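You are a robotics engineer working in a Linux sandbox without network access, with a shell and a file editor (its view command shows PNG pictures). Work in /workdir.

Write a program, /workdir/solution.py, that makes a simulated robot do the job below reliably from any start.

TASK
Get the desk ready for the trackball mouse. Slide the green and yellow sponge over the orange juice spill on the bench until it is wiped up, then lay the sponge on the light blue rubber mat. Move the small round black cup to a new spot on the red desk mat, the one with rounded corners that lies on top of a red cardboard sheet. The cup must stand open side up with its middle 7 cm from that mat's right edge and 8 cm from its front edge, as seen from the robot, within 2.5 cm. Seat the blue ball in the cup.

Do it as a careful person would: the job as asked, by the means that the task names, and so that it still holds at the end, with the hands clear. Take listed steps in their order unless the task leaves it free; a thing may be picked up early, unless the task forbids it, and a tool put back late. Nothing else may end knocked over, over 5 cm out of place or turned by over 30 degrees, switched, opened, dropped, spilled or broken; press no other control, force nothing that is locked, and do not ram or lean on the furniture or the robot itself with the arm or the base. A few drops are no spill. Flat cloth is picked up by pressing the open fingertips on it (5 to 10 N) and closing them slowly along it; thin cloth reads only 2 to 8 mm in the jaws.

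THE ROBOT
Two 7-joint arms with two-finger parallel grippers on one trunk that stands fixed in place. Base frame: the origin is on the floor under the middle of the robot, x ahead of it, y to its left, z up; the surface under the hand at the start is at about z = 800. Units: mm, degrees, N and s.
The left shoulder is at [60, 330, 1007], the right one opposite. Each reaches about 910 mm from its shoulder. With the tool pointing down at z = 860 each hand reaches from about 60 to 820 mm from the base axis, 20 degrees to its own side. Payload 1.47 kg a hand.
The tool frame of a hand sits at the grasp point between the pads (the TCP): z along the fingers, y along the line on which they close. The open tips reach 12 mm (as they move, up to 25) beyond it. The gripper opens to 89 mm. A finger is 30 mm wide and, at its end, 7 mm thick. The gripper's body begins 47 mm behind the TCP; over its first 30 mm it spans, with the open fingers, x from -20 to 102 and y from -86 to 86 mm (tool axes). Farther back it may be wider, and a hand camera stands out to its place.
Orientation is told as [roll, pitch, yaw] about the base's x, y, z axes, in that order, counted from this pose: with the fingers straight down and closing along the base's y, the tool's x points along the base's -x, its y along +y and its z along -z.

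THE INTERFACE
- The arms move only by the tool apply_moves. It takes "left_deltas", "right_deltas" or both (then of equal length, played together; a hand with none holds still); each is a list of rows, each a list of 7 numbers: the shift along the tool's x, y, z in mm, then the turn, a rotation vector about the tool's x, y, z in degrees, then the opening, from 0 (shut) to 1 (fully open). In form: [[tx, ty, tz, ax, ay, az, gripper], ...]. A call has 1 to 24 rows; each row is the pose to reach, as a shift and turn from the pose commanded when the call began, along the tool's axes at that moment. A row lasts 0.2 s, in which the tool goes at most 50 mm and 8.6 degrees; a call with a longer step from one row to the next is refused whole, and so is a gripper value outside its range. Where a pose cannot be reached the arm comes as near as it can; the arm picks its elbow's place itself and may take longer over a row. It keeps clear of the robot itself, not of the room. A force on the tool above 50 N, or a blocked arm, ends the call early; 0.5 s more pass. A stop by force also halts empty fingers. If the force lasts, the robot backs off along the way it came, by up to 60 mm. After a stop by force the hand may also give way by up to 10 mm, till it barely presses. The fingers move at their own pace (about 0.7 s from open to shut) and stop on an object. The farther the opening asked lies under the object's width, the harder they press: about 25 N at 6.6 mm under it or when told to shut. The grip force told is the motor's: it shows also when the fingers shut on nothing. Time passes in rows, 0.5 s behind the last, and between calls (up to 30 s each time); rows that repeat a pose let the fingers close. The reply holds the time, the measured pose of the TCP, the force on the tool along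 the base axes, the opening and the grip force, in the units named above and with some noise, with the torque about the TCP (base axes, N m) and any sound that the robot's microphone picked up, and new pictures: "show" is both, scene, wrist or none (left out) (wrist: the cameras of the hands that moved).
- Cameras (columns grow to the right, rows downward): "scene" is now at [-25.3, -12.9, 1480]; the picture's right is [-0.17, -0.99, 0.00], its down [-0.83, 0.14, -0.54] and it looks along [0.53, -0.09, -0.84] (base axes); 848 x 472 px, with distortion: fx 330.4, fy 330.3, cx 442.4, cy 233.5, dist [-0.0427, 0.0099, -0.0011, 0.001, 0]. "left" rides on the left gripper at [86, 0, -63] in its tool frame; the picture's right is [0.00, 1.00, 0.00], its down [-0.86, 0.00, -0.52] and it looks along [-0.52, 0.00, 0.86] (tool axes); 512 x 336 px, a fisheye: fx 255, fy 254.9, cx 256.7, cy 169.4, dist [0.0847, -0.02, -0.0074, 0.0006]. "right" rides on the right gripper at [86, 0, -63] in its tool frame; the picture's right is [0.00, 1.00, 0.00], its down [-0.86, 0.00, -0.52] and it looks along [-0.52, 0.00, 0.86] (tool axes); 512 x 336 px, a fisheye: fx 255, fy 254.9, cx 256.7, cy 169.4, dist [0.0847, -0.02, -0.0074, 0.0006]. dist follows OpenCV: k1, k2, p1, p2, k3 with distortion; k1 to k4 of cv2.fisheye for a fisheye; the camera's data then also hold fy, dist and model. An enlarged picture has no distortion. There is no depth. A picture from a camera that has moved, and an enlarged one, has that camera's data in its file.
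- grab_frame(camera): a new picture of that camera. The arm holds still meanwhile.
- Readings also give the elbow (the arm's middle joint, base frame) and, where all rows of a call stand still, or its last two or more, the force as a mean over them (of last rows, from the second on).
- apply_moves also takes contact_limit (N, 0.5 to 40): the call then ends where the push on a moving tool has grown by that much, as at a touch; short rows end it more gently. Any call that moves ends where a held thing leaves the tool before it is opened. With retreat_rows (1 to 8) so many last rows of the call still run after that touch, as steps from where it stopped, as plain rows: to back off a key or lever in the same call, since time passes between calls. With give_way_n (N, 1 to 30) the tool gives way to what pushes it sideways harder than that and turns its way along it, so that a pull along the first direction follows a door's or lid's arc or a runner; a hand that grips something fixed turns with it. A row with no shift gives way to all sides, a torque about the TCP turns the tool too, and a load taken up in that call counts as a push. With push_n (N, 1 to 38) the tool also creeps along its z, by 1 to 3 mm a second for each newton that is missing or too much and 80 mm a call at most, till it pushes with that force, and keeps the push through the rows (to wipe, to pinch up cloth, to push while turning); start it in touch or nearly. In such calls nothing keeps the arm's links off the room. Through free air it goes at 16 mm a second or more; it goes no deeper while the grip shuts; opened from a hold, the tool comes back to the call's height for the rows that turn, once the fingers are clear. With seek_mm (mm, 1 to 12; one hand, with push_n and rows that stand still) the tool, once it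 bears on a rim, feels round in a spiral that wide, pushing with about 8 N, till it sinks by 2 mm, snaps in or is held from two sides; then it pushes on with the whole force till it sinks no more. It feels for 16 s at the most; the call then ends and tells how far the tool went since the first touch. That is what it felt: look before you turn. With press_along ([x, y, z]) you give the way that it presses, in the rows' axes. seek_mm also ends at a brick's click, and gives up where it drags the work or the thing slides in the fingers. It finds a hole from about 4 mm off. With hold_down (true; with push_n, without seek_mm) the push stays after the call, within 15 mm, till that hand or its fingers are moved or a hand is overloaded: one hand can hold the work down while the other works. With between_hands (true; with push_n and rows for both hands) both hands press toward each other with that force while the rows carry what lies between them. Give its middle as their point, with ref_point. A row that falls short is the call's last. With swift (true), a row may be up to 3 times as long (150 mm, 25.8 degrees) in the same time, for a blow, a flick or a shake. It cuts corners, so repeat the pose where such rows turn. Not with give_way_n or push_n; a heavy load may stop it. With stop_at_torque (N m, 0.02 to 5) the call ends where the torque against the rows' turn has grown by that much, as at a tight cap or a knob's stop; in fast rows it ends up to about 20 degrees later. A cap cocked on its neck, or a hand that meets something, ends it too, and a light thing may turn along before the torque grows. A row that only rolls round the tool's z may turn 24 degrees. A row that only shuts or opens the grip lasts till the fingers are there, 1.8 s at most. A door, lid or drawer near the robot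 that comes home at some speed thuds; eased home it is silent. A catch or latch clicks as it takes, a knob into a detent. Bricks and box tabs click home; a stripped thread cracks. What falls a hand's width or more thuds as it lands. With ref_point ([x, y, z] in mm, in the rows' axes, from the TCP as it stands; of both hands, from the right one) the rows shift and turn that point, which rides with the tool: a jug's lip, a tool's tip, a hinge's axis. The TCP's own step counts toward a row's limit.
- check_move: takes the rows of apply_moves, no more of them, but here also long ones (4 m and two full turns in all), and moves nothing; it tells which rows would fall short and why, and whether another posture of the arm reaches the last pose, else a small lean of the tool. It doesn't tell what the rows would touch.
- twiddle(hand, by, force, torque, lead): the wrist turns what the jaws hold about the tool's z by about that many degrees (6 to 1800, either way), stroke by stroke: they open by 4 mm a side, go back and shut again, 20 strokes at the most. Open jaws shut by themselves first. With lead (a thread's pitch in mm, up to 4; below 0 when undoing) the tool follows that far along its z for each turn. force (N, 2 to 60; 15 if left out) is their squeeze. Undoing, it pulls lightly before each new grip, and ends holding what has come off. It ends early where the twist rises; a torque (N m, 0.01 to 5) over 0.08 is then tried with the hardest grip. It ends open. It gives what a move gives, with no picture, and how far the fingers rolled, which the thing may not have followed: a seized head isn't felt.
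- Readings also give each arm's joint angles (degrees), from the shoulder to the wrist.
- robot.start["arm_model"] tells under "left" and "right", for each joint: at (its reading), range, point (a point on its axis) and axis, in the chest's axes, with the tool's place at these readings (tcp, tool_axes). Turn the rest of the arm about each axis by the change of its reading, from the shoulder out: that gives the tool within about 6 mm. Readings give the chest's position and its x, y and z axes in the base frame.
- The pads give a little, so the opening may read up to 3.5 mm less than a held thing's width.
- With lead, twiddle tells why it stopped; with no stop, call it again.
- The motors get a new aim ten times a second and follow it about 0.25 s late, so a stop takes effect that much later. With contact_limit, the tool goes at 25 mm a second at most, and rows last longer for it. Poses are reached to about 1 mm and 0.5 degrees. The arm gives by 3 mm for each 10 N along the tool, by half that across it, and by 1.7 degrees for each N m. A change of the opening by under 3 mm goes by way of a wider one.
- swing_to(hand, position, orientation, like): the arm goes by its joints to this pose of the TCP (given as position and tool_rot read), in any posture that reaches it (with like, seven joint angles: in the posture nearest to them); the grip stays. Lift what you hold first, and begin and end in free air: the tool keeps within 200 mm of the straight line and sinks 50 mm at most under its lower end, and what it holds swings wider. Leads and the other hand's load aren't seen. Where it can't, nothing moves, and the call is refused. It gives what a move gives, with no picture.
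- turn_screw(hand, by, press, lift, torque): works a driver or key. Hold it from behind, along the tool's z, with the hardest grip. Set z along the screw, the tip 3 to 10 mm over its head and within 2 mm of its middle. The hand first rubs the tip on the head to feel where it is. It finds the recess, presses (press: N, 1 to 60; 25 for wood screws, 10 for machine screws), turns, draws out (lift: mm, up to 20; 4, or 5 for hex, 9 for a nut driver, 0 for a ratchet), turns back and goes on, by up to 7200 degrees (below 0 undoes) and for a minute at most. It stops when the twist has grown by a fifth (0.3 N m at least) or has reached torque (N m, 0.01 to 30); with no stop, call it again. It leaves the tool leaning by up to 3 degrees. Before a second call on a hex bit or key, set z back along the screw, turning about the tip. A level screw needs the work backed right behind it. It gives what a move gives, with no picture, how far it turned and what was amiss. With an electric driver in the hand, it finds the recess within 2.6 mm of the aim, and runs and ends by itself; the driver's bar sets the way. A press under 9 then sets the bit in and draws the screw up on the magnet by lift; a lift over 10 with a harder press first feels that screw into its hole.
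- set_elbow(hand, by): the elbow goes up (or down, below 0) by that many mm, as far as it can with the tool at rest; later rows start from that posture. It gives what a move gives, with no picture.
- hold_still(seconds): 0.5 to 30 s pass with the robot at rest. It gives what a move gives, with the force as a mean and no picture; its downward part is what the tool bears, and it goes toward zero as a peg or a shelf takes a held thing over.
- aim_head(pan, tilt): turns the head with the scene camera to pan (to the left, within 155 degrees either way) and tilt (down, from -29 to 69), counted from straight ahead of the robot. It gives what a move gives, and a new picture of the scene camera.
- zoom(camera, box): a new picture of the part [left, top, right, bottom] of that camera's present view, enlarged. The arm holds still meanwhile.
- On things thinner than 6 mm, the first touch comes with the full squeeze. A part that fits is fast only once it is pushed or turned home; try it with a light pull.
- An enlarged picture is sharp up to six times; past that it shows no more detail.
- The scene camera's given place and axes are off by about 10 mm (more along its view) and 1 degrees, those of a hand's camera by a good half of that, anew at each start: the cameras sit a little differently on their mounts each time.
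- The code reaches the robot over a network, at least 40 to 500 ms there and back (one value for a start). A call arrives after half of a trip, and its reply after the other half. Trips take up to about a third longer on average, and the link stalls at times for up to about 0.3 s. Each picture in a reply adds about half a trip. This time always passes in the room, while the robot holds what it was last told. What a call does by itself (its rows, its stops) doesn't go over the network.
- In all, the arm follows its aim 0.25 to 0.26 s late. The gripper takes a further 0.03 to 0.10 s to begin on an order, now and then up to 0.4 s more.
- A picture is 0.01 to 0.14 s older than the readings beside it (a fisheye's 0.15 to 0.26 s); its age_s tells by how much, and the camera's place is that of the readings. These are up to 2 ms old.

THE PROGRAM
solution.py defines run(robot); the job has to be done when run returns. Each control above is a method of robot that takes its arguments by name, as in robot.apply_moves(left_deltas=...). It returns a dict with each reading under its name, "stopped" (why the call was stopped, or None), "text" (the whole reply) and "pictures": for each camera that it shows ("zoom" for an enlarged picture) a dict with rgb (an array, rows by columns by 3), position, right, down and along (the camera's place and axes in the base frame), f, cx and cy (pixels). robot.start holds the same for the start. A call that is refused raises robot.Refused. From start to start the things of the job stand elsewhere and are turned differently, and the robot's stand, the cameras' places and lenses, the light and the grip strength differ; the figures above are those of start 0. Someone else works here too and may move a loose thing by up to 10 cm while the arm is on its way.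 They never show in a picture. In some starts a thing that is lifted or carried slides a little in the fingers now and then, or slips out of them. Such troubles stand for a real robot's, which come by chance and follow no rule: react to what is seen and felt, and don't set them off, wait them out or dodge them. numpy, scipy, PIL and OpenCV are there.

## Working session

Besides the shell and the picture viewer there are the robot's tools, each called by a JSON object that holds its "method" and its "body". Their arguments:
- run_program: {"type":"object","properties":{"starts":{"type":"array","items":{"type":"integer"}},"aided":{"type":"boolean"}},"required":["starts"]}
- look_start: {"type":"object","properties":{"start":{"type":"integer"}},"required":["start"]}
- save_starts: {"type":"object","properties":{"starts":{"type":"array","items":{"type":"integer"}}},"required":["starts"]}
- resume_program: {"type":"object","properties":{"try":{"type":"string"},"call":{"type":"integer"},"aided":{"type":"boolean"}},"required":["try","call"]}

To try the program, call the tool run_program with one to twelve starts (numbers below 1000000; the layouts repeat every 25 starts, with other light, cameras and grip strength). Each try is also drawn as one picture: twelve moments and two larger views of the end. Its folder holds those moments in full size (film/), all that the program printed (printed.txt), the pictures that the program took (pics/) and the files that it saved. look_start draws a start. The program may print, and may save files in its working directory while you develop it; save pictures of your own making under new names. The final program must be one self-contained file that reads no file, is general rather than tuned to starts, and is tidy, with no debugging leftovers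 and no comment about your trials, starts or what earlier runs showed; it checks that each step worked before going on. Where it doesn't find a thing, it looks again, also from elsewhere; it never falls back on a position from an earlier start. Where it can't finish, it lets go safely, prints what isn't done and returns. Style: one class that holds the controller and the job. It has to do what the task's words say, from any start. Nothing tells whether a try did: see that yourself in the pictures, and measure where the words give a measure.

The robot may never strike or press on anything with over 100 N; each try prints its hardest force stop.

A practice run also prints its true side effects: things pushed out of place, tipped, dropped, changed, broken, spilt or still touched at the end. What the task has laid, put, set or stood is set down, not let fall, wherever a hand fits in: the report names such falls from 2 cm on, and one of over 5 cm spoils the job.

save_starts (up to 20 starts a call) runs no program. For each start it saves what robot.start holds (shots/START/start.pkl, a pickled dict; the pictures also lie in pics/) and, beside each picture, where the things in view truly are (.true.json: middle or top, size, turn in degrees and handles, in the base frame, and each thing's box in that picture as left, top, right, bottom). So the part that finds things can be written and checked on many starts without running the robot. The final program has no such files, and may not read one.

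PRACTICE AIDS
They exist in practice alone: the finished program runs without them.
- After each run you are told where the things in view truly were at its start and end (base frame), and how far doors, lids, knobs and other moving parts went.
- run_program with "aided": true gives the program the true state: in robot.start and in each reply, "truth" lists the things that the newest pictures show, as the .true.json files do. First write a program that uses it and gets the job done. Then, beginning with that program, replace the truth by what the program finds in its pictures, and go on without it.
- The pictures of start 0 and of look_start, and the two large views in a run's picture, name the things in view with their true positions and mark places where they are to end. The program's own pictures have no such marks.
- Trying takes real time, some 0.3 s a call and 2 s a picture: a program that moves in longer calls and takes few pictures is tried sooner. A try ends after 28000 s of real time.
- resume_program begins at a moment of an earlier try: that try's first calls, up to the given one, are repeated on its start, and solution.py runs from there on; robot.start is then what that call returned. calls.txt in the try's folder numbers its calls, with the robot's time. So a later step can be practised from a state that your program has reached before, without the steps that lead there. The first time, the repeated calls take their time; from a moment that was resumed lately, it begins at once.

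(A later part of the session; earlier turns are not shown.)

{"method": "run_program", "body": {"starts": [20350,31876,44127,58203,67429,73555,86981,91232,104658,118734,125060,139911]}}

```text
start 20350: the program ran to its end; ended at 200 s after 128 calls; force stops 0; side effects: none; picture: runs/012_start20350/film.png
truly, at the start (base frame, mm): sponge middle [429.0, 78.0, 816.0]; silicone mat middle [590.0, 350.0, 801.0], turned -89.0 degrees; trackball cup middle [694.0, -186.0, 816.0], turned -90.0 degrees; red desk mat top [825.0, -200.0, 805.0], turned -90.0 degrees; trackball middle [272.0, -186.0, 817.0], turned -116.0 degrees; trackball cup top [694.0, -186.0, 808.0], turned -90.0 degrees; wrapped right keyboard case middle [588.0, -197.0, 828.0], turned -90.0 degrees; wrapped left keyboard case middle [594.0, -64.0, 827.0], turned -90.0 degrees; wrapped base plate middle [590.0, -348.0, 809.0], turned -90.0 degrees; leg middle [592.0, 133.0, 804.0], turned to -0.0 degrees (shut 0.0, open 4.0); pair of tweezers middle [600.0, 137.0, 804.0], turned -6.0 degrees; board brush middle [515.0, 300.0, 807.0], turned -84.0 degrees; cable middle [679.0, -305.0, 805.0], turned to 0.0 degrees (shut -55.0, open 55.0); controller board middle [708.0, -248.0, 813.0], turned -100.0 degrees; controller box middle [703.0, -261.0, 810.0], turned -96.0 degrees; controller board middle [705.0, -274.0, 813.0], turned -97.0 degrees
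truly, at the end (base frame, mm): sponge middle [602.0, 257.0, 819.0]; silicone mat middle [590.0, 350.0, 801.0], turned -89.0 degrees; trackball cup middle [692.0, -375.0, 816.0], turned -90.0 degrees; red desk mat top [825.0, -200.0, 805.0], turned -90.0 degrees; trackball middle [692.0, -375.0, 826.0], turned -154.0 degrees; trackball cup top [692.0, -375.0, 808.0], turned -90.0 degrees; key tester switch middle [549.0, -562.0, 821.0], turned to -12.0 degrees (shut -12.0, open 12.0); test key a middle [576.0, -568.0, 844.0], slid to -0.0 (shut 0.0, open 4.0); test key s middle [576.0, -596.0, 844.0], slid to -0.0 (shut 0.0, open 4.0); test key d middle [576.0, -624.0, 844.0], slid to -0.0 (shut 0.0, open 4.0); test key f middle [576.0, -652.0, 844.0], slid to -0.0 (shut 0.0, open 4.0); brown key switch middle [519.0, -753.0, 812.0], turned 88.0 degrees; brown key switch middle [532.0, -732.0, 812.0], turned -84.0 degrees; key tester middle [603.0, -610.0, 819.0], turned -90.0 degrees; cross screwdriver middle [600.0, -510.0, 815.0], turned -2.0 degrees; brown key switch middle [553.0, -735.0, 812.0], turned 146.0 degrees
truly, parts that move: leg turns from 0 (shut) to 4 (open) degrees: -0 at the start, -0 to -0 on the way, -0 at the end; cable turns from -55 (shut) to 55 (open) degrees: 0 at the start, 0 to 0 on the way, 0 at the end; cable turns from -55 (shut) to 55 (open) degrees: 0 at the start, 0 to 0 on the way, 0 at the end; cable turns from -55 (shut) to 55 (open) degrees: 0 at the start, 0 to 0 on the way, 0 at the end; cable turns from -55 (shut) to 55 (open) degrees: 0 at the start, 0 to 0 on the way, 0 at the end; key tester switch turns from -12 (shut) to 12 (open) degrees: -12 at the start, -12 to -12 on the way, -12 at the end; test key a slides from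 0 (shut) to 4 (open) mm: -0 at the start, -0 to -0 on the way, -0 at the end; test key s slides from 0 (shut) to 4 (open) mm: -0 at the start, -0 to -0 on the way, -0 at the end
All done.

start 31876: the program ran to its end; ended at 241 s after 129 calls; force stops 0; side effects: none; picture: runs/012_start31876/film.png
truly, at the start (base frame, mm): sponge middle [423.0, 134.0, 816.0]; silicone mat middle [581.0, 368.0, 801.0], turned -95.0 degrees; trackball cup middle [694.0, -186.0, 816.0], turned -90.0 degrees; red desk mat top [825.0, -200.0, 805.0], turned -90.0 degrees; trackball middle [324.0, -283.0, 817.0], turned -107.0 degrees; trackball cup top [694.0, -186.0, 808.0], turned -90.0 degrees; leg middle [592.0, 133.0, 804.0], turned to -0.0 degrees (shut 0.0, open 4.0); pair of tweezers middle [600.0, 138.0, 804.0], turned -6.0 degrees; board brush middle [501.0, 326.0, 807.0], turned -90.0 degrees; wrapped left keyboard case middle [594.0, -64.0, 827.0], turned -90.0 degrees; led board middle [720.0, 160.0, 802.0], turned -95.0 degrees; wrapped right keyboard case middle [588.0, -196.0, 828.0], turned -90.0 degrees; led board middle [770.0, 160.0, 802.0], turned -86.0 degrees; green row board middle [588.0, 438.0, 805.0], turned -93.0 degrees; wrapped base plate middle [590.0, -348.0, 809.0], turned -90.0 degrees; solder wire dispenser middle [728.0, 380.0, 807.0], turned 82.0 degrees
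truly, at the end (base frame, mm): sponge middle [585.0, 270.0, 819.0]; silicone mat middle [581.0, 368.0, 801.0], turned -95.0 degrees; trackball cup middle [697.0, -377.0, 816.0], turned -98.0 degrees; red desk mat top [825.0, -200.0, 805.0], turned -90.0 degrees; trackball middle [697.0, -377.0, 826.0], turned -121.0 degrees; trackball cup top [697.0, -377.0, 808.0], turned -98.0 degrees; key tester switch middle [550.0, -562.0, 821.0], turned to -12.0 degrees (shut -12.0, open 12.0); test key a middle [576.0, -568.0, 844.0], slid to -0.0 (shut 0.0, open 4.0); test key s middle [576.0, -596.0, 844.0], slid to -0.0 (shut 0.0, open 4.0); test key d middle [576.0, -624.0, 844.0], slid to -0.0 (shut 0.0, open 4.0); test key f middle [576.0, -652.0, 844.0], slid to -0.0 (shut 0.0, open 4.0); brown key switch middle [519.0, -753.0, 812.0], turned 88.0 degrees; brown key switch middle [533.0, -732.0, 812.0], turned -84.0 degrees; key tester middle [603.0, -610.0, 819.0], turned -90.0 degrees; cross screwdriver middle [600.0, -510.0, 815.0], turned -2.0 degrees; board brush middle [501.0, 326.0, 807.0], turned -90.0 degrees
truly, parts that move: leg turns from 0 (shut) to 4 (open) degrees: -0 at the start, -0 to -0 on the way, -0 at the end; key tester switch turns from -12 (shut) to 12 (open) degrees: -12 at the start, -12 to -12 on the way, -12 at the end; test key a slides from 0 (shut) to 4 (open) mm: -0 at the start, -0 to -0 on the way, -0 at the end; test key s slides from 0 (shut) to 4 (open) mm: -0 at the start, -0 to -0 on the way, -0 at the end; test key d slides from 0 (shut) to 4 (open) mm: -0 at the start, -0 to -0 on the way, -0 at the end; test key f slides from 0 (shut) to 4 (open) mm: -0 at the start, -0 to -0 on the way, -0 at the end; cable turns from -55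 (shut) to 55 (open) degrees: 0 at the start, 0 to 0 on the way, 0 at the end; cable turns from -55 (shut) to 55 (open) degrees: 0 at the start, 0 to 0 on the way, 0 at the end
All done.

start 44127: the program ran to its end; ended at 241 s after 102 calls; force stops 0; side effects: sponge was laid on the spill, not wiped over it; picture: runs/012_start44127/film.png
truly, at the start (base frame, mm): sponge middle [331.0, 236.0, 816.0]; silicone mat middle [590.0, 450.0, 801.0], turned -89.0 degrees; trackball cup middle [694.0, -86.0, 816.0], turned -90.0 degrees; red desk mat top [825.0, -100.0, 805.0], turned -90.0 degrees; trackball middle [256.0, -216.0, 817.0], turned 165.0 degrees; trackball cup top [694.0, -86.0, 808.0], turned -90.0 degrees; wrapped right keyboard case middle [588.0, -97.0, 828.0], turned -90.0 degrees; wrapped base plate middle [590.0, -248.0, 809.0], turned -90.0 degrees; leg middle [592.0, 233.0, 804.0], turned to -0.0 degrees (shut 0.0, open 4.0); pair of tweezers middle [600.0, 237.0, 804.0], turned -6.0 degrees; wrapped left keyboard case middle [594.0, 36.0, 827.0], turned -90.0 degrees; cable middle [679.0, -205.0, 805.0], turned to 0.0 degrees (shut -55.0, open 55.0); controller board middle [705.0, -174.0, 813.0], turned -97.0 degrees; board brush middle [515.0, 400.0, 807.0], turned -84.0 degrees; controller box middle [703.0, -161.0, 810.0], turned -96.0 degrees; controller board middle [708.0, -148.0, 813.0], turned -100.0 degrees
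truly, at the end (base frame, mm): sponge middle [513.0, -233.0, 823.0]; silicone mat middle [590.0, 450.0, 801.0], turned -89.0 degrees; trackball cup middle [694.0, -86.0, 816.0], turned -90.0 degrees; red desk mat top [825.0, -100.0, 805.0], turned -90.0 degrees; trackball middle [256.0, -216.0, 817.0], turned 165.0 degrees; trackball cup top [694.0, -86.0, 808.0], turned -90.0 degrees; stem middle [511.0, -653.0, 808.0], slid to -0.0 (shut 0.0, open 4.0); brown key switch middle [519.0, -653.0, 812.0], turned 88.0 degrees; brown key switch middle [532.0, -632.0, 812.0], turned -84.0 degrees; test key f middle [576.0, -552.0, 844.0], slid to -0.0 (shut 0.0, open 4.0); test key d middle [576.0, -524.0, 844.0], slid to -0.0 (shut 0.0, open 4.0); brown key switch middle [540.0, -654.0, 812.0], turned 115.0 degrees; key tester switch middle [549.0, -462.0, 821.0], turned to -12.0 degrees (shut -12.0, open 12.0); stem middle [532.0, -678.0, 808.0], slid to -0.0 (shut 0.0, open 4.0); test key s middle [576.0, -496.0, 844.0], slid to -0.0 (shut 0.0, open 4.0); brown key switch middle [534.0, -686.0, 812.0], turned -75.0 degrees
truly, parts that move: leg turns from 0 (shut) to 4 (open) degrees: -0 at the start, -0 to -0 on the way, -0 at the end; cable turns from -55 (shut) to 55 (open) degrees: 0 at the start, 0 to 0 on the way, 0 at the end; cable turns from -55 (shut) to 55 (open) degrees: 0 at the start, 0 to 0 on the way, 0 at the end; cable turns from -55 (shut) to 55 (open) degrees: 0 at the start, 0 to 0 on the way, 0 at the end; cable turns from -55 (shut) to 55 (open) degrees: 0 at the start, 0 to 0 on the way, 0 at the end; test key f slides from 0 (shut) to 4 (open) mm: -0 at the start, -0 to -0 on the way, -0 at the end; test key d slides from 0 (shut) to 4 (open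) mm: -0 at the start, -0 to -0 on the way, -0 at the end; key tester switch turns from -12 (shut) to 12 (open) degrees: -12 at the start, -12 to -12 on the way, -12 at the end
Not done: wiping up the spill, laying the sponge on the blue mat, moving the cup, seating the ball (wiping up the spill failed 8 times).

start 58203: the program ran to its end; ended at 210 s after 142 calls; force stops 0; side effects: none; picture: runs/012_start58203/film.png
truly, at the start (base frame, mm): sponge middle [303.0, 20.0, 816.0]; silicone mat middle [590.0, 350.0, 801.0], turned -89.0 degrees; trackball cup middle [694.0, -186.0, 816.0], turned -90.0 degrees; red desk mat top [825.0, -200.0, 805.0], turned -90.0 degrees; trackball middle [236.0, -257.0, 817.0], turned 178.0 degrees; trackball cup top [694.0, -186.0, 808.0], turned -90.0 degrees; wrapped base plate middle [590.0, -348.0, 809.0], turned -90.0 degrees; wrapped right keyboard case middle [588.0, -197.0, 828.0], turned -90.0 degrees; cable middle [679.0, -305.0, 805.0], turned to 0.0 degrees (shut -55.0, open 55.0); controller board middle [705.0, -274.0, 813.0], turned -97.0 degrees; cable middle [708.0, -307.0, 805.0], turned to 0.0 degrees (shut -55.0, open 55.0); controller box middle [703.0, -261.0, 810.0], turned -96.0 degrees; controller board middle [708.0, -248.0, 813.0], turned -100.0 degrees; cross screwdriver middle [600.0, -510.0, 815.0], turned -2.0 degrees; cable middle [737.0, -310.0, 805.0], turned to 0.0 degrees (shut -55.0, open 55.0); wrapped left keyboard case middle [594.0, -64.0, 827.0], turned -90.0 degrees
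truly, at the end (base frame, mm): sponge middle [606.0, 255.0, 819.0]; silicone mat middle [590.0, 350.0, 801.0], turned -89.0 degrees; trackball cup middle [691.0, -378.0, 816.0], turned -89.0 degrees; red desk mat top [825.0, -200.0, 805.0], turned -90.0 degrees; trackball middle [691.0, -378.0, 826.0], turned 155.0 degrees; trackball cup top [691.0, -378.0, 808.0], turned -89.0 degrees; key tester switch middle [549.0, -562.0, 821.0], turned to -12.0 degrees (shut -12.0, open 12.0); test key a middle [576.0, -568.0, 844.0], slid to -0.0 (shut 0.0, open 4.0); test key s middle [576.0, -596.0, 844.0], slid to -0.0 (shut 0.0, open 4.0); test key d middle [576.0, -624.0, 844.0], slid to -0.0 (shut 0.0, open 4.0); test key f middle [576.0, -652.0, 844.0], slid to -0.0 (shut 0.0, open 4.0); brown key switch middle [519.0, -753.0, 812.0], turned 88.0 degrees; brown key switch middle [532.0, -732.0, 812.0], turned -84.0 degrees; key tester middle [603.0, -610.0, 819.0], turned -90.0 degrees; cross screwdriver middle [600.0, -510.0, 815.0], turned -2.0 degrees; brown key switch middle [553.0, -735.0, 812.0], turned 146.0 degrees
truly, parts that move: cable turns from -55 (shut) to 55 (open) degrees: 0 at the start, 0 to 0 on the way, 0 at the end; cable turns from -55 (shut) to 55 (open) degrees: 0 at the start, 0 to 0 on the way, 0 at the end; cable turns from -55 (shut) to 55 (open) degrees: 0 at the start, 0 to 0 on the way, 0 at the end; key tester switch turns from -12 (shut) to 12 (open) degrees: -12 at the start, -12 to -12 on the way, -12 at the end; test key a slides from 0 (shut) to 4 (open) mm: -0 at the start, -0 to -0 on the way, -0 at the end; test key s slides from 0 (shut) to 4 (open) mm: -0 at the start, -0 to -0 on the way, -0 at the end; test key d slides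 from 0 (shut) to 4 (open) mm: -0 at the start, -0 to -0 on the way, -0 at the end; test key f slides from 0 (shut) to 4 (open) mm: -0 at the start, -0 to -0 on the way, -0 at the end
All done.

start 67429: the program ran to its end; ended at 239 s after 125 calls; force stops 0; side effects: none; picture: runs/012_start67429/film.png
truly, at the start (base frame, mm): sponge middle [392.0, 214.0, 816.0]; silicone mat middle [590.0, 400.0, 801.0], turned -89.0 degrees; trackball cup middle [694.0, -136.0, 816.0], turned -90.0 degrees; red desk mat top [825.0, -150.0, 805.0], turned -90.0 degrees; trackball middle [251.0, -343.0, 817.0], turned 168.0 degrees; trackball cup top [694.0, -136.0, 808.0], turned -90.0 degrees; wrapped base plate middle [590.0, -298.0, 809.0], turned -90.0 degrees; leg middle [592.0, 183.0, 804.0], turned to -0.0 degrees (shut 0.0, open 4.0); pair of tweezers middle [600.0, 187.0, 804.0], turned -6.0 degrees; wrapped right keyboard case middle [588.0, -147.0, 828.0], turned -90.0 degrees; board brush middle [515.0, 350.0, 807.0], turned -84.0 degrees; cross screwdriver middle [600.0, -460.0, 815.0], turned -2.0 degrees; test key a middle [576.0, -518.0, 844.0], slid to -0.0 (shut 0.0, open 4.0); key tester switch middle [549.0, -512.0, 821.0], turned to -12.0 degrees (shut -12.0, open 12.0); cable middle [679.0, -255.0, 805.0], turned to 0.0 degrees (shut -55.0, open 55.0); test key s middle [576.0, -546.0, 844.0], slid to -0.0 (shut 0.0, open 4.0)
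truly, at the end (base frame, mm): sponge middle [605.0, 308.0, 819.0]; silicone mat middle [590.0, 400.0, 801.0], turned -89.0 degrees; trackball cup middle [694.0, -323.0, 816.0], turned -90.0 degrees; red desk mat top [825.0, -150.0, 805.0], turned -90.0 degrees; trackball middle [694.0, -323.0, 826.0], turned 168.0 degrees; trackball cup top [694.0, -323.0, 808.0], turned -90.0 degrees; key tester switch middle [549.0, -512.0, 821.0], turned to -12.0 degrees (shut -12.0, open 12.0); stem middle [511.0, -703.0, 808.0], slid to -0.0 (shut 0.0, open 4.0); test key d middle [576.0, -574.0, 844.0], slid to -0.0 (shut 0.0, open 4.0); test key s middle [576.0, -546.0, 844.0], slid to -0.0 (shut 0.0, open 4.0); brown key switch middle [519.0, -703.0, 812.0], turned 88.0 degrees; test key f middle [576.0, -602.0, 844.0], slid to -0.0 (shut 0.0, open 4.0); test key a middle [576.0, -518.0, 844.0], slid to -0.0 (shut 0.0, open 4.0); brown key switch middle [532.0, -682.0, 812.0], turned -84.0 degrees; brown key switch middle [540.0, -704.0, 812.0], turned 115.0 degrees; brown key switch middle [553.0, -685.0, 812.0], turned 146.0 degrees
truly, parts that move: leg turns from 0 (shut) to 4 (open) degrees: -0 at the start, -0 to -0 on the way, -0 at the end; test key a slides from 0 (shut) to 4 (open) mm: -0 at the start, -0 to -0 on the way, -0 at the end; key tester switch turns from -12 (shut) to 12 (open) degrees: -12 at the start, -12 to -12 on the way, -12 at the end; cable turns from -55 (shut) to 55 (open) degrees: 0 at the start, 0 to 0 on the way, 0 at the end; test key s slides from 0 (shut) to 4 (open) mm: -0 at the start, -0 to -0 on the way, -0 at the end; cable turns from -55 (shut) to 55 (open) degrees: 0 at the start, 0 to 0 on the way, 0 at the end; cable turns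 from -55 (shut) to 55 (open) degrees: 0 at the start, 0 to 0 on the way, 0 at the end; test key d slides from 0 (shut) to 4 (open) mm: -0 at the start, -0 to -0 on the way, -0 at the end
All done.

start 73555: the program ran to its end; ended at 179 s after 127 calls; force stops 0; side effects: none; picture: runs/012_start73555/film.png
truly, at the start (base frame, mm): sponge middle [379.0, 124.0, 816.0]; silicone mat middle [590.0, 300.0, 801.0], turned -89.0 degrees; trackball cup middle [694.0, -236.0, 816.0], turned -90.0 degrees; red desk mat top [825.0, -250.0, 805.0], turned -90.0 degrees; trackball middle [236.0, -206.0, 817.0], turned -154.0 degrees; trackball cup top [694.0, -236.0, 808.0], turned -90.0 degrees; board brush middle [515.0, 250.0, 807.0], turned -84.0 degrees; leg middle [592.0, 83.0, 804.0], turned to -0.0 degrees (shut 0.0, open 4.0); pair of tweezers middle [600.0, 87.0, 804.0], turned -6.0 degrees; wrapped right keyboard case middle [588.0, -247.0, 828.0], turned -90.0 degrees; wrapped base plate middle [590.0, -398.0, 809.0], turned -90.0 degrees; wrapped left keyboard case middle [594.0, -114.0, 827.0], turned -90.0 degrees; green row board middle [590.0, 370.0, 805.0], turned -87.0 degrees; led board middle [720.0, 110.0, 802.0], turned -95.0 degrees; cable middle [679.0, -355.0, 805.0], turned to 0.0 degrees (shut -55.0, open 55.0)
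truly, at the end (base frame, mm): sponge middle [601.0, 208.0, 819.0]; silicone mat middle [590.0, 300.0, 801.0], turned -89.0 degrees; trackball cup middle [696.0, -420.0, 816.0], turned -90.0 degrees; red desk mat top [825.0, -250.0, 805.0], turned -90.0 degrees; trackball middle [696.0, -420.0, 826.0], turned -161.0 degrees; trackball cup top [696.0, -420.0, 808.0], turned -90.0 degrees; key tester switch middle [549.0, -612.0, 821.0], turned to -12.0 degrees (shut -12.0, open 12.0); test key a middle [576.0, -618.0, 844.0], slid to -0.0 (shut 0.0, open 4.0); test key s middle [576.0, -646.0, 844.0], slid to -0.0 (shut 0.0, open 4.0); test key d middle [576.0, -674.0, 844.0], slid to -0.0 (shut 0.0, open 4.0); rinsing dish middle [530.0, 730.0, 815.0], turned -90.0 degrees; test key f middle [576.0, -702.0, 844.0], slid to -0.0 (shut 0.0, open 4.0); cross screwdriver middle [600.0, -560.0, 815.0], turned -2.0 degrees; key tester middle [603.0, -660.0, 819.0], turned -90.0 degrees; brown key switch middle [532.0, -782.0, 812.0], turned -84.0 degrees; brown key switch middle [519.0, -803.0, 812.0], turned 88.0 degrees
truly, parts that move: leg turns from 0 (shut) to 4 (open) degrees: -0 at the start, -0 to -0 on the way, -0 at the end; cable turns from -55 (shut) to 55 (open) degrees: 0 at the start, 0 to 0 on the way, 0 at the end; key tester switch turns from -12 (shut) to 12 (open) degrees: -12 at the start, -12 to -12 on the way, -12 at the end; test key a slides from 0 (shut) to 4 (open) mm: -0 at the start, -0 to -0 on the way, -0 at the end; test key s slides from 0 (shut) to 4 (open) mm: -0 at the start, -0 to -0 on the way, -0 at the end; test key d slides from 0 (shut) to 4 (open) mm: -0 at the start, -0 to -0 on the way, -0 at the end; test key f slides from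 0 (shut) to 4 (open) mm: -0 at the start, -0 to -0 on the way, -0 at the end; cable turns from -55 (shut) to 55 (open) degrees: 0 at the start, 0 to 0 on the way, 0 at the end
All done.

start 86981: the program ran to its end; ended at 213 s after 126 calls; force stops 0; side effects: none; picture: runs/012_start86981/film.png
truly, at the start (base frame, mm): sponge middle [432.0, 197.0, 816.0]; silicone mat middle [640.0, 400.0, 801.0], turned -89.0 degrees; trackball cup middle [744.0, -136.0, 816.0], turned -90.0 degrees; red desk mat top [875.0, -150.0, 805.0], turned -90.0 degrees; trackball middle [438.0, -437.0, 817.0], turned -139.0 degrees; wrapped base plate middle [640.0, -298.0, 809.0], turned -90.0 degrees; wrapped right keyboard case middle [638.0, -147.0, 828.0], turned -90.0 degrees; wrapped left keyboard case middle [644.0, -14.0, 827.0], turned -90.0 degrees; leg middle [642.0, 183.0, 804.0], turned to -0.0 degrees (shut 0.0, open 4.0); pair of tweezers middle [650.0, 187.0, 804.0], turned -6.0 degrees; board brush middle [565.0, 350.0, 807.0], turned -84.0 degrees; cross screwdriver middle [650.0, -460.0, 815.0], turned -2.0 degrees; key tester switch middle [599.0, -512.0, 821.0], turned to -12.0 degrees (shut -12.0, open 12.0); cable middle [729.0, -255.0, 805.0], turned to 0.0 degrees (shut -55.0, open 55.0); test key a middle [626.0, -518.0, 844.0], slid to -0.0 (shut 0.0, open 4.0); controller board middle [755.0, -224.0, 813.0], turned -97.0 degrees
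truly, at the end (base frame, mm): sponge middle [657.0, 306.0, 819.0]; silicone mat middle [640.0, 400.0, 801.0], turned -89.0 degrees; trackball cup middle [744.0, -324.0, 816.0], turned -90.0 degrees; red desk mat top [875.0, -150.0, 805.0], turned -90.0 degrees; trackball middle [744.0, -324.0, 826.0], turned -120.0 degrees; trackball cup top [744.0, -324.0, 808.0], turned -90.0 degrees; key tester switch middle [599.0, -512.0, 821.0], turned to -12.0 degrees (shut -12.0, open 12.0); brown key switch middle [569.0, -703.0, 812.0], turned 88.0 degrees; brown key switch middle [582.0, -682.0, 812.0], turned -84.0 degrees; test key s middle [626.0, -546.0, 844.0], slid to -0.0 (shut 0.0, open 4.0); test key d middle [626.0, -574.0, 844.0], slid to -0.0 (shut 0.0, open 4.0); test key a middle [626.0, -518.0, 844.0], slid to -0.0 (shut 0.0, open 4.0); test key f middle [626.0, -602.0, 844.0], slid to -0.0 (shut 0.0, open 4.0); brown key switch middle [590.0, -704.0, 812.0], turned 115.0 degrees; brown key switch middle [603.0, -685.0, 812.0], turned 146.0 degrees; brown key switch middle [584.0, -736.0, 812.0], turned -75.0 degrees
truly, parts that move: leg turns from 0 (shut) to 4 (open) degrees: -0 at the start, -0 to -0 on the way, -0 at the end; key tester switch turns from -12 (shut) to 12 (open) degrees: -12 at the start, -12 to -12 on the way, -12 at the end; cable turns from -55 (shut) to 55 (open) degrees: 0 at the start, 0 to 0 on the way, 0 at the end; test key a slides from 0 (shut) to 4 (open) mm: -0 at the start, -0 to -0 on the way, -0 at the end; cable turns from -55 (shut) to 55 (open) degrees: 0 at the start, 0 to 0 on the way, 0 at the end; test key s slides from 0 (shut) to 4 (open) mm: -0 at the start, -0 to -0 on the way, -0 at the end; cable turns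 from -55 (shut) to 55 (open) degrees: 0 at the start, 0 to 0 on the way, 0 at the end; test key d slides from 0 (shut) to 4 (open) mm: -0 at the start, -0 to -0 on the way, -0 at the end
All done.

start 91232: the program ran to its end; ended at 191 s after 125 calls; force stops 0; side effects: none; picture: runs/012_start91232/film.png
truly, at the start (base frame, mm): sponge middle [356.0, 78.0, 816.0]; silicone mat middle [640.0, 350.0, 801.0], turned -89.0 degrees; trackball cup middle [744.0, -186.0, 816.0], turned -90.0 degrees; red desk mat top [875.0, -200.0, 805.0], turned -90.0 degrees; trackball middle [446.0, -302.0, 817.0], turned -85.0 degrees; trackball cup top [744.0, -186.0, 808.0], turned -90.0 degrees; wrapped right keyboard case middle [638.0, -197.0, 828.0], turned -90.0 degrees; wrapped base plate middle [640.0, -348.0, 809.0], turned -90.0 degrees; wrapped left keyboard case middle [644.0, -64.0, 827.0], turned -90.0 degrees; board brush middle [565.0, 300.0, 807.0], turned -84.0 degrees; leg middle [642.0, 133.0, 804.0], turned to -0.0 degrees (shut 0.0, open 4.0); pair of tweezers middle [650.0, 137.0, 804.0], turned -6.0 degrees; cable middle [729.0, -305.0, 805.0], turned to 0.0 degrees (shut -55.0, open 55.0); cross screwdriver middle [650.0, -510.0, 815.0], turned -2.0 degrees; controller board middle [755.0, -274.0, 813.0], turned -97.0 degrees; controller box middle [753.0, -261.0, 810.0], turned -96.0 degrees
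truly, at the end (base frame, mm): sponge middle [655.0, 256.0, 819.0]; silicone mat middle [640.0, 350.0, 801.0], turned -89.0 degrees; trackball cup middle [745.0, -376.0, 816.0], turned -90.0 degrees; red desk mat top [875.0, -200.0, 805.0], turned -90.0 degrees; trackball middle [745.0, -376.0, 826.0], turned -93.0 degrees; trackball cup top [745.0, -376.0, 808.0], turned -90.0 degrees; key tester switch middle [599.0, -562.0, 821.0], turned to -12.0 degrees (shut -12.0, open 12.0); test key a middle [626.0, -568.0, 844.0], slid to -0.0 (shut 0.0, open 4.0); test key s middle [626.0, -596.0, 844.0], slid to -0.0 (shut 0.0, open 4.0); test key d middle [626.0, -624.0, 844.0], slid to -0.0 (shut 0.0, open 4.0); test key f middle [626.0, -652.0, 844.0], slid to -0.0 (shut 0.0, open 4.0); brown key switch middle [569.0, -753.0, 812.0], turned 88.0 degrees; brown key switch middle [582.0, -732.0, 812.0], turned -84.0 degrees
truly, parts that move: leg turns from 0 (shut) to 4 (open) degrees: -0 at the start, -0 to -0 on the way, -0 at the end; cable turns from -55 (shut) to 55 (open) degrees: 0 at the start, 0 to 0 on the way, 0 at the end; key tester switch turns from -12 (shut) to 12 (open) degrees: -12 at the start, -12 to -12 on the way, -12 at the end; test key a slides from 0 (shut) to 4 (open) mm: -0 at the start, -0 to -0 on the way, -0 at the end; test key s slides from 0 (shut) to 4 (open) mm: -0 at the start, -0 to -0 on the way, -0 at the end; test key d slides from 0 (shut) to 4 (open) mm: -0 at the start, -0 to -0 on the way, -0 at the end; test key f slides from 0 (shut) to 4 (open) mm: -0 at the start, -0 to -0 on the way, -0 at the end; cable turns from -55 (shut) to 55 (open) degrees: 0 at the start, 0 to 0 on the way, 0 at the end
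All done.

start 104658: the program ran to its end; ended at 216 s after 125 calls; force stops 0; side effects: none; picture: runs/012_start104658/film.png
truly, at the start (base frame, mm): sponge middle [264.0, 102.0, 816.0]; silicone mat middle [590.0, 400.0, 801.0], turned -89.0 degrees; trackball cup middle [694.0, -136.0, 816.0], turned -90.0 degrees; red desk mat top [825.0, -150.0, 805.0], turned -90.0 degrees; trackball middle [308.0, -218.0, 817.0], turned 0.0 degrees; trackball cup top [694.0, -136.0, 808.0], turned -90.0 degrees; wrapped right keyboard case middle [588.0, -147.0, 828.0], turned -90.0 degrees; wrapped base plate middle [590.0, -298.0, 809.0], turned -90.0 degrees; wrapped left keyboard case middle [594.0, -14.0, 827.0], turned -90.0 degrees; leg middle [592.0, 183.0, 804.0], turned to -0.0 degrees (shut 0.0, open 4.0); pair of tweezers middle [600.0, 187.0, 804.0], turned -6.0 degrees; cable middle [679.0, -255.0, 805.0], turned to 0.0 degrees (shut -55.0, open 55.0); controller board middle [705.0, -224.0, 813.0], turned -97.0 degrees; cross screwdriver middle [600.0, -460.0, 815.0], turned -2.0 degrees; controller box middle [703.0, -211.0, 810.0], turned -96.0 degrees; controller board middle [708.0, -198.0, 813.0], turned -100.0 degrees
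truly, at the end (base frame, mm): sponge middle [603.0, 306.0, 819.0]; silicone mat middle [590.0, 400.0, 801.0], turned -89.0 degrees; trackball cup middle [694.0, -325.0, 816.0], turned -90.0 degrees; red desk mat top [825.0, -150.0, 805.0], turned -90.0 degrees; trackball middle [694.0, -325.0, 826.0], turned -24.0 degrees; trackball cup top [694.0, -325.0, 808.0], turned -90.0 degrees; key tester switch middle [549.0, -512.0, 821.0], turned to -12.0 degrees (shut -12.0, open 12.0); test key s middle [576.0, -546.0, 844.0], slid to -0.0 (shut 0.0, open 4.0); test key d middle [576.0, -574.0, 844.0], slid to -0.0 (shut 0.0, open 4.0); brown key switch middle [519.0, -703.0, 812.0], turned 88.0 degrees; test key a middle [576.0, -518.0, 844.0], slid to -0.0 (shut 0.0, open 4.0); test key f middle [576.0, -602.0, 844.0], slid to -0.0 (shut 0.0, open 4.0); brown key switch middle [532.0, -682.0, 812.0], turned -84.0 degrees; brown key switch middle [540.0, -704.0, 812.0], turned 115.0 degrees; brown key switch middle [553.0, -685.0, 812.0], turned 146.0 degrees; brown key switch middle [534.0, -736.0, 812.0], turned -75.0 degrees
truly, parts that move: leg turns from 0 (shut) to 4 (open) degrees: -0 at the start, -0 to -0 on the way, -0 at the end; cable turns from -55 (shut) to 55 (open) degrees: 0 at the start, 0 to 0 on the way, 0 at the end; cable turns from -55 (shut) to 55 (open) degrees: 0 at the start, 0 to 0 on the way, 0 at the end; cable turns from -55 (shut) to 55 (open) degrees: 0 at the start, 0 to 0 on the way, 0 at the end; key tester switch turns from -12 (shut) to 12 (open) degrees: -12 at the start, -12 to -12 on the way, -12 at the end; test key s slides from 0 (shut) to 4 (open) mm: -0 at the start, -0 to -0 on the way, -0 at the end; test key d slides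 from 0 (shut) to 4 (open) mm: -0 at the start, -0 to -0 on the way, -0 at the end; test key a slides from 0 (shut) to 4 (open) mm: -0 at the start, -0 to -0 on the way, -0 at the end
All done.

start 118734: the program ran to its end; ended at 219 s after 125 calls; force stops 0; side effects: none; picture: runs/012_start118734/film.png
truly, at the start (base frame, mm): sponge middle [418.0, 207.0, 816.0]; silicone mat middle [590.0, 400.0, 801.0], turned -89.0 degrees; trackball cup middle [694.0, -136.0, 816.0], turned -90.0 degrees; red desk mat top [825.0, -150.0, 805.0], turned -90.0 degrees; trackball middle [373.0, -383.0, 817.0], turned -58.0 degrees; wrapped right keyboard case middle [588.0, -147.0, 828.0], turned -90.0 degrees; wrapped base plate middle [590.0, -298.0, 809.0], turned -90.0 degrees; wrapped left keyboard case middle [594.0, -14.0, 827.0], turned -90.0 degrees; cable middle [679.0, -255.0, 805.0], turned to 0.0 degrees (shut -55.0, open 55.0); controller board middle [705.0, -224.0, 813.0], turned -97.0 degrees; controller box middle [703.0, -211.0, 810.0], turned -96.0 degrees; controller board middle [708.0, -198.0, 813.0], turned -100.0 degrees; cable middle [708.0, -257.0, 805.0], turned to 0.0 degrees (shut -55.0, open 55.0); leg middle [592.0, 183.0, 804.0], turned to -0.0 degrees (shut 0.0, open 4.0); pair of tweezers middle [600.0, 187.0, 804.0], turned -6.0 degrees; cross screwdriver middle [600.0, -460.0, 815.0], turned -2.0 degrees
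truly, at the end (base frame, mm): sponge middle [607.0, 304.0, 819.0]; silicone mat middle [590.0, 400.0, 801.0], turned -89.0 degrees; trackball cup middle [691.0, -324.0, 816.0], turned -89.0 degrees; red desk mat top [825.0, -150.0, 805.0], turned -90.0 degrees; trackball middle [691.0, -324.0, 827.0], turned -62.0 degrees; trackball cup top [691.0, -324.0, 808.0], turned -89.0 degrees; key tester switch middle [549.0, -512.0, 821.0], turned to -12.0 degrees (shut -12.0, open 12.0); stem middle [511.0, -703.0, 808.0], slid to -0.0 (shut 0.0, open 4.0); test key d middle [576.0, -574.0, 844.0], slid to -0.0 (shut 0.0, open 4.0); test key s middle [576.0, -546.0, 844.0], slid to -0.0 (shut 0.0, open 4.0); brown key switch middle [519.0, -703.0, 812.0], turned 88.0 degrees; test key f middle [576.0, -602.0, 844.0], slid to -0.0 (shut 0.0, open 4.0); test key a middle [576.0, -518.0, 844.0], slid to -0.0 (shut 0.0, open 4.0); brown key switch middle [532.0, -682.0, 812.0], turned -84.0 degrees; brown key switch middle [540.0, -704.0, 812.0], turned 115.0 degrees; brown key switch middle [553.0, -685.0, 812.0], turned 146.0 degrees
truly, parts that move: cable turns from -55 (shut) to 55 (open) degrees: 0 at the start, 0 to 0 on the way, 0 at the end; cable turns from -55 (shut) to 55 (open) degrees: 0 at the start, 0 to 0 on the way, 0 at the end; leg turns from 0 (shut) to 4 (open) degrees: -0 at the start, -0 to -0 on the way, -0 at the end; cable turns from -55 (shut) to 55 (open) degrees: 0 at the start, 0 to 0 on the way, 0 at the end; key tester switch turns from -12 (shut) to 12 (open) degrees: -12 at the start, -12 to -12 on the way, -12 at the end; test key d slides from 0 (shut) to 4 (open) mm: -0 at the start, -0 to -0 on the way, -0 at the end; test key s slides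 from 0 (shut) to 4 (open) mm: -0 at the start, -0 to -0 on the way, -0 at the end; test key f slides from 0 (shut) to 4 (open) mm: -0 at the start, -0 to -0 on the way, -0 at the end
All done.

start 125060: the program ran to its end; ended at 181 s after 126 calls; force stops 0; side effects: none; picture: runs/012_start125060/film.png
truly, at the start (base frame, mm): sponge middle [259.0, 193.0, 816.0]; silicone mat middle [590.0, 400.0, 801.0], turned -89.0 degrees; trackball cup middle [694.0, -136.0, 816.0], turned -90.0 degrees; red desk mat top [825.0, -150.0, 805.0], turned -90.0 degrees; trackball middle [233.0, -281.0, 817.0], turned -137.0 degrees; trackball cup top [694.0, -136.0, 808.0], turned -90.0 degrees; wrapped right keyboard case middle [588.0, -147.0, 828.0], turned -90.0 degrees; wrapped base plate middle [590.0, -298.0, 809.0], turned -90.0 degrees; wrapped left keyboard case middle [594.0, -14.0, 827.0], turned -90.0 degrees; leg middle [592.0, 183.0, 804.0], turned to -0.0 degrees (shut 0.0, open 4.0); pair of tweezers middle [600.0, 187.0, 804.0], turned -6.0 degrees; cable middle [679.0, -255.0, 805.0], turned to 0.0 degrees (shut -55.0, open 55.0); board brush middle [515.0, 350.0, 807.0], turned -84.0 degrees; controller board middle [705.0, -224.0, 813.0], turned -97.0 degrees; controller box middle [703.0, -211.0, 810.0], turned -96.0 degrees; controller board middle [708.0, -198.0, 813.0], turned -100.0 degrees
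truly, at the end (base frame, mm): sponge middle [605.0, 305.0, 819.0]; silicone mat middle [590.0, 400.0, 801.0], turned -89.0 degrees; trackball cup middle [693.0, -324.0, 816.0], turned -91.0 degrees; red desk mat top [825.0, -150.0, 805.0], turned -90.0 degrees; trackball middle [693.0, -324.0, 826.0], turned -137.0 degrees; trackball cup top [693.0, -324.0, 808.0], turned -91.0 degrees; key tester switch middle [549.0, -512.0, 821.0], turned to -12.0 degrees (shut -12.0, open 12.0); test key s middle [576.0, -546.0, 844.0], slid to -0.0 (shut 0.0, open 4.0); test key d middle [576.0, -574.0, 844.0], slid to -0.0 (shut 0.0, open 4.0); brown key switch middle [519.0, -703.0, 812.0], turned 88.0 degrees; test key a middle [576.0, -518.0, 844.0], slid to -0.0 (shut 0.0, open 4.0); test key f middle [576.0, -602.0, 844.0], slid to -0.0 (shut 0.0, open 4.0); brown key switch middle [532.0, -682.0, 812.0], turned -84.0 degrees; brown key switch middle [540.0, -704.0, 812.0], turned 115.0 degrees; brown key switch middle [553.0, -685.0, 812.0], turned 146.0 degrees; brown key switch middle [534.0, -736.0, 812.0], turned -75.0 degrees
truly, parts that move: leg turns from 0 (shut) to 4 (open) degrees: -0 at the start, -0 to -0 on the way, -0 at the end; cable turns from -55 (shut) to 55 (open) degrees: 0 at the start, 0 to 0 on the way, 0 at the end; cable turns from -55 (shut) to 55 (open) degrees: 0 at the start, 0 to 0 on the way, 0 at the end; cable turns from -55 (shut) to 55 (open) degrees: 0 at the start, 0 to 0 on the way, 0 at the end; cable turns from -55 (shut) to 55 (open) degrees: 0 at the start, 0 to 0 on the way, 0 at the end; key tester switch turns from -12 (shut) to 12 (open) degrees: -12 at the start, -12 to -12 on the way, -12 at the end; test key d slides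 from 0 (shut) to 4 (open) mm: -0 at the start, -0 to -0 on the way, -0 at the end; test key s slides from 0 (shut) to 4 (open) mm: -0 at the start, -0 to -0 on the way, -0 at the end
All done.

start 139911: the program ran to its end; ended at 177 s after 124 calls; force stops 0; side effects: none; picture: runs/012_start139911/film.png
truly, at the start (base frame, mm): sponge middle [315.0, 130.0, 816.0]; silicone mat middle [640.0, 400.0, 801.0], turned -89.0 degrees; trackball cup middle [744.0, -136.0, 816.0], turned -90.0 degrees; red desk mat top [875.0, -150.0, 805.0], turned -90.0 degrees; trackball middle [502.0, -368.0, 817.0], turned -166.0 degrees; trackball cup top [744.0, -136.0, 808.0], turned -90.0 degrees; wrapped base plate middle [640.0, -298.0, 809.0], turned -90.0 degrees; cross screwdriver middle [650.0, -460.0, 815.0], turned -2.0 degrees; test key a middle [626.0, -518.0, 844.0], slid to -0.0 (shut 0.0, open 4.0); key tester switch middle [599.0, -512.0, 821.0], turned to -12.0 degrees (shut -12.0, open 12.0); wrapped left keyboard case middle [644.0, -14.0, 827.0], turned -90.0 degrees; leg middle [642.0, 183.0, 804.0], turned to -0.0 degrees (shut 0.0, open 4.0); pair of tweezers middle [650.0, 187.0, 804.0], turned -6.0 degrees; wrapped right keyboard case middle [638.0, -147.0, 828.0], turned -90.0 degrees; test key s middle [626.0, -546.0, 844.0], slid to -0.0 (shut 0.0, open 4.0); cable middle [729.0, -255.0, 805.0], turned to 0.0 degrees (shut -55.0, open 55.0)
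truly, at the end (base frame, mm): sponge middle [648.0, 303.0, 819.0]; silicone mat middle [640.0, 400.0, 801.0], turned -89.0 degrees; trackball cup middle [746.0, -325.0, 816.0], turned -90.0 degrees; red desk mat top [875.0, -150.0, 805.0], turned -90.0 degrees; trackball middle [746.0, -325.0, 826.0], turned -163.0 degrees; trackball cup top [746.0, -325.0, 808.0], turned -90.0 degrees; key tester switch middle [599.0, -512.0, 821.0], turned to -12.0 degrees (shut -12.0, open 12.0); brown key switch middle [569.0, -703.0, 812.0], turned 88.0 degrees; brown key switch middle [582.0, -682.0, 812.0], turned -84.0 degrees; test key s middle [626.0, -546.0, 844.0], slid to -0.0 (shut 0.0, open 4.0); test key d middle [626.0, -574.0, 844.0], slid to -0.0 (shut 0.0, open 4.0); test key a middle [626.0, -518.0, 844.0], slid to -0.0 (shut 0.0, open 4.0); test key f middle [626.0, -602.0, 844.0], slid to -0.0 (shut 0.0, open 4.0); brown key switch middle [590.0, -704.0, 812.0], turned 115.0 degrees; brown key switch middle [603.0, -685.0, 812.0], turned 146.0 degrees; brown key switch middle [584.0, -736.0, 812.0], turned -75.0 degrees
truly, parts that move: test key a slides from 0 (shut) to 4 (open) mm: -0 at the start, -0 to -0 on the way, -0 at the end; key tester switch turns from -12 (shut) to 12 (open) degrees: -12 at the start, -12 to -12 on the way, -12 at the end; leg turns from 0 (shut) to 4 (open) degrees: -0 at the start, -0 to -0 on the way, -0 at the end; test key s slides from 0 (shut) to 4 (open) mm: -0 at the start, -0 to -0 on the way, -0 at the end; cable turns from -55 (shut) to 55 (open) degrees: 0 at the start, 0 to 0 on the way, 0 at the end; cable turns from -55 (shut) to 55 (open) degrees: 0 at the start, 0 to 0 on the way, 0 at the end; test key d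 slides from 0 (shut) to 4 (open) mm: -0 at the start, -0 to -0 on the way, -0 at the end; cable turns from -55 (shut) to 55 (open) degrees: 0 at the start, 0 to 0 on the way, 0 at the end
All done.
```

View /workdir/runs/012_start44127/film.png

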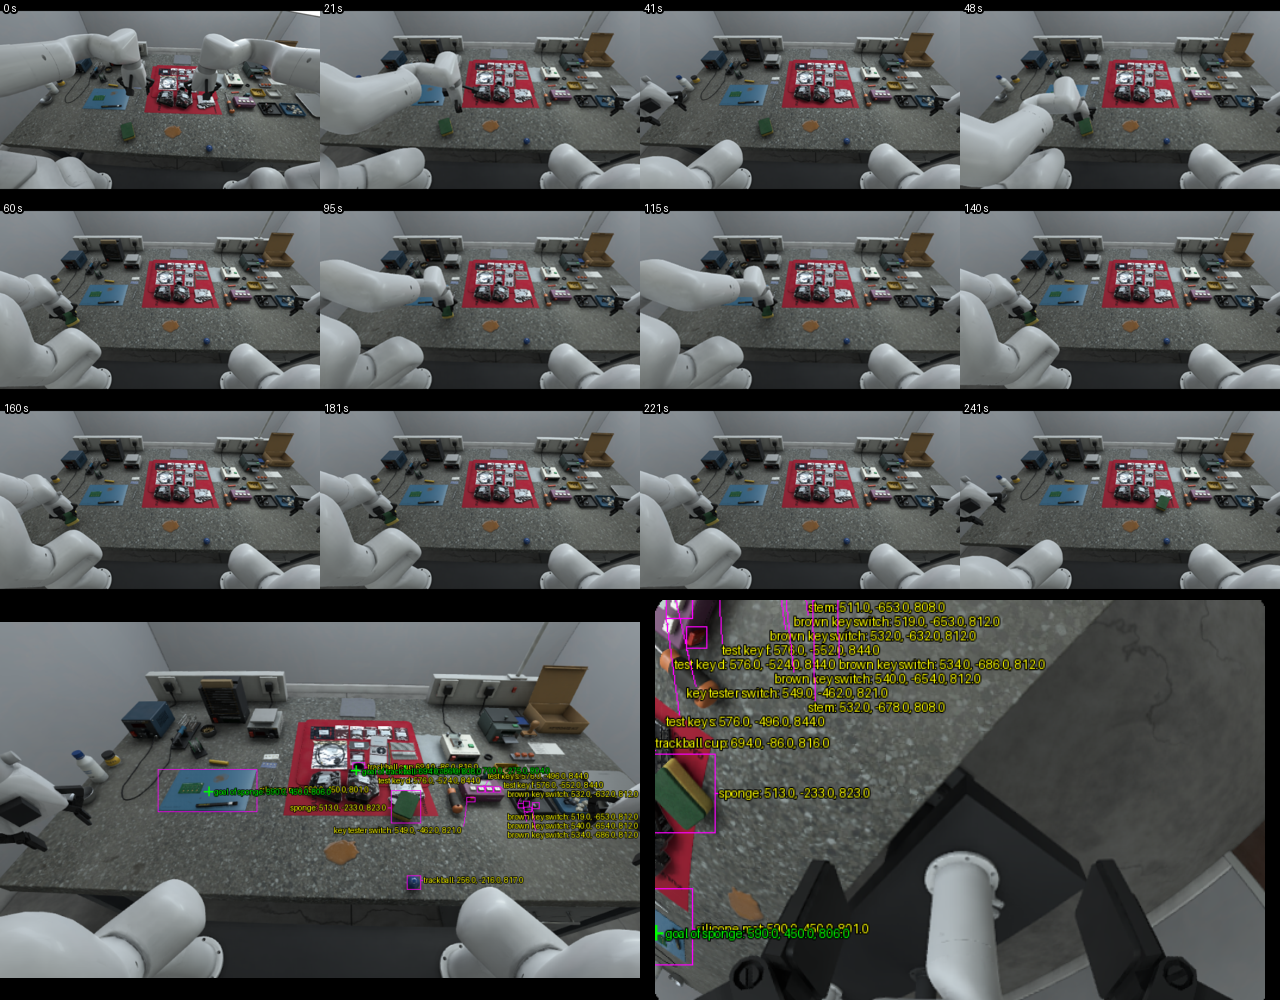

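```bash
cd /workdir && cat runs/012_start44127/calls.txt | sed -n '20,102p' | cut -c1-150 | paste - - - ; ls runs/012_start44127/pics | grep png | tr '\n' ' '
```

```text
20 36.8 s grab_frame	21 39.7 s swing_to	22 39.9 s grab_frame
23 40.2 s zoom	24 40.8 s grab_frame	25 41.1 s grab_frame
26 41.4 s grab_frame	27 41.8 s grab_frame	28 42.1 s zoom
29 42.4 s grab_frame	30 44.4 s apply_moves	31 47.4 s apply_moves
32 47.6 s grab_frame	33 52.0 s apply_moves	34 54.0 s apply_moves
35 55.3 s apply_moves	36 59.4 s apply_moves	37 59.6 s grab_frame
38 59.9 s zoom	39 60.2 s grab_frame	40 65.9 s apply_moves
41 69.8 s apply_moves	42 75.4 s apply_moves	43 79.3 s apply_moves
44 79.5 s grab_frame	45 79.8 s zoom	46 80.1 s grab_frame
47 85.7 s apply_moves	48 89.8 s apply_moves	49 95.4 s apply_moves
50 99.3 s apply_moves	51 99.5 s grab_frame	52 99.8 s zoom
53 100.1 s grab_frame	54 105.7 s apply_moves	55 109.8 s apply_moves
56 115.4 s apply_moves	57 119.3 s apply_moves	58 119.5 s grab_frame
59 119.8 s zoom	60 120.1 s grab_frame	61 125.8 s apply_moves
62 129.9 s apply_moves	63 135.5 s apply_moves	64 139.5 s apply_moves
65 139.7 s grab_frame	66 140.0 s zoom	67 140.3 s grab_frame
68 146.0 s apply_moves	69 150.1 s apply_moves	70 155.7 s apply_moves
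71 159.6 s apply_moves	72 159.8 s grab_frame	73 160.1 s zoom
74 160.4 s grab_frame	75 166.1 s apply_moves	76 170.2 s apply_moves
77 175.7 s apply_moves	78 179.8 s apply_moves	79 180.0 s grab_frame
80 180.3 s zoom	81 180.6 s grab_frame	82 186.4 s apply_moves
83 190.6 s apply_moves	84 196.1 s apply_moves	85 200.0 s apply_moves
86 200.2 s grab_frame	87 200.5 s zoom	88 200.8 s grab_frame
89 206.6 s apply_moves	90 210.5 s apply_moves	91 216.1 s apply_moves
92 219.9 s apply_moves	93 220.2 s grab_frame	94 220.4 s zoom
95 220.8 s grab_frame	96 226.6 s apply_moves	97 230.5 s apply_moves
98 233.9 s apply_moves	99 235.4 s apply_moves	100 236.7 s apply_moves
101 238.1 s apply_moves	102 241.0 s swing_to	
000_left.png 000_right.png 000_scene.png 004_scene.png 006_left.png 009_left.png 011_left.png 014_left.png 018_right.png 020_right.png 023_right.png 025_right.png 028_scene.png 029_zoom.png 030_scene.png 031_scene.png 032_scene.png 033_scene.png 034_zoom.png 035_scene.png 038_left.png 046_scene.png 047_zoom.png 048_scene.png 055_scene.png 056_zoom.png 057_scene.png 064_scene.png 065_zoom.png 066_scene.png 073_scene.png 074_zoom.png 075_scene.png 082_scene.png 083_zoom.png 084_scene.png 091_scene.png 092_zoom.png 093_scene.png 100_scene.png 101_zoom.png 102_scene.png 108_scene.png 109_zoom.png 110_scene.png 116_scene.png 117_zoom.png 118_scene.png 
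```

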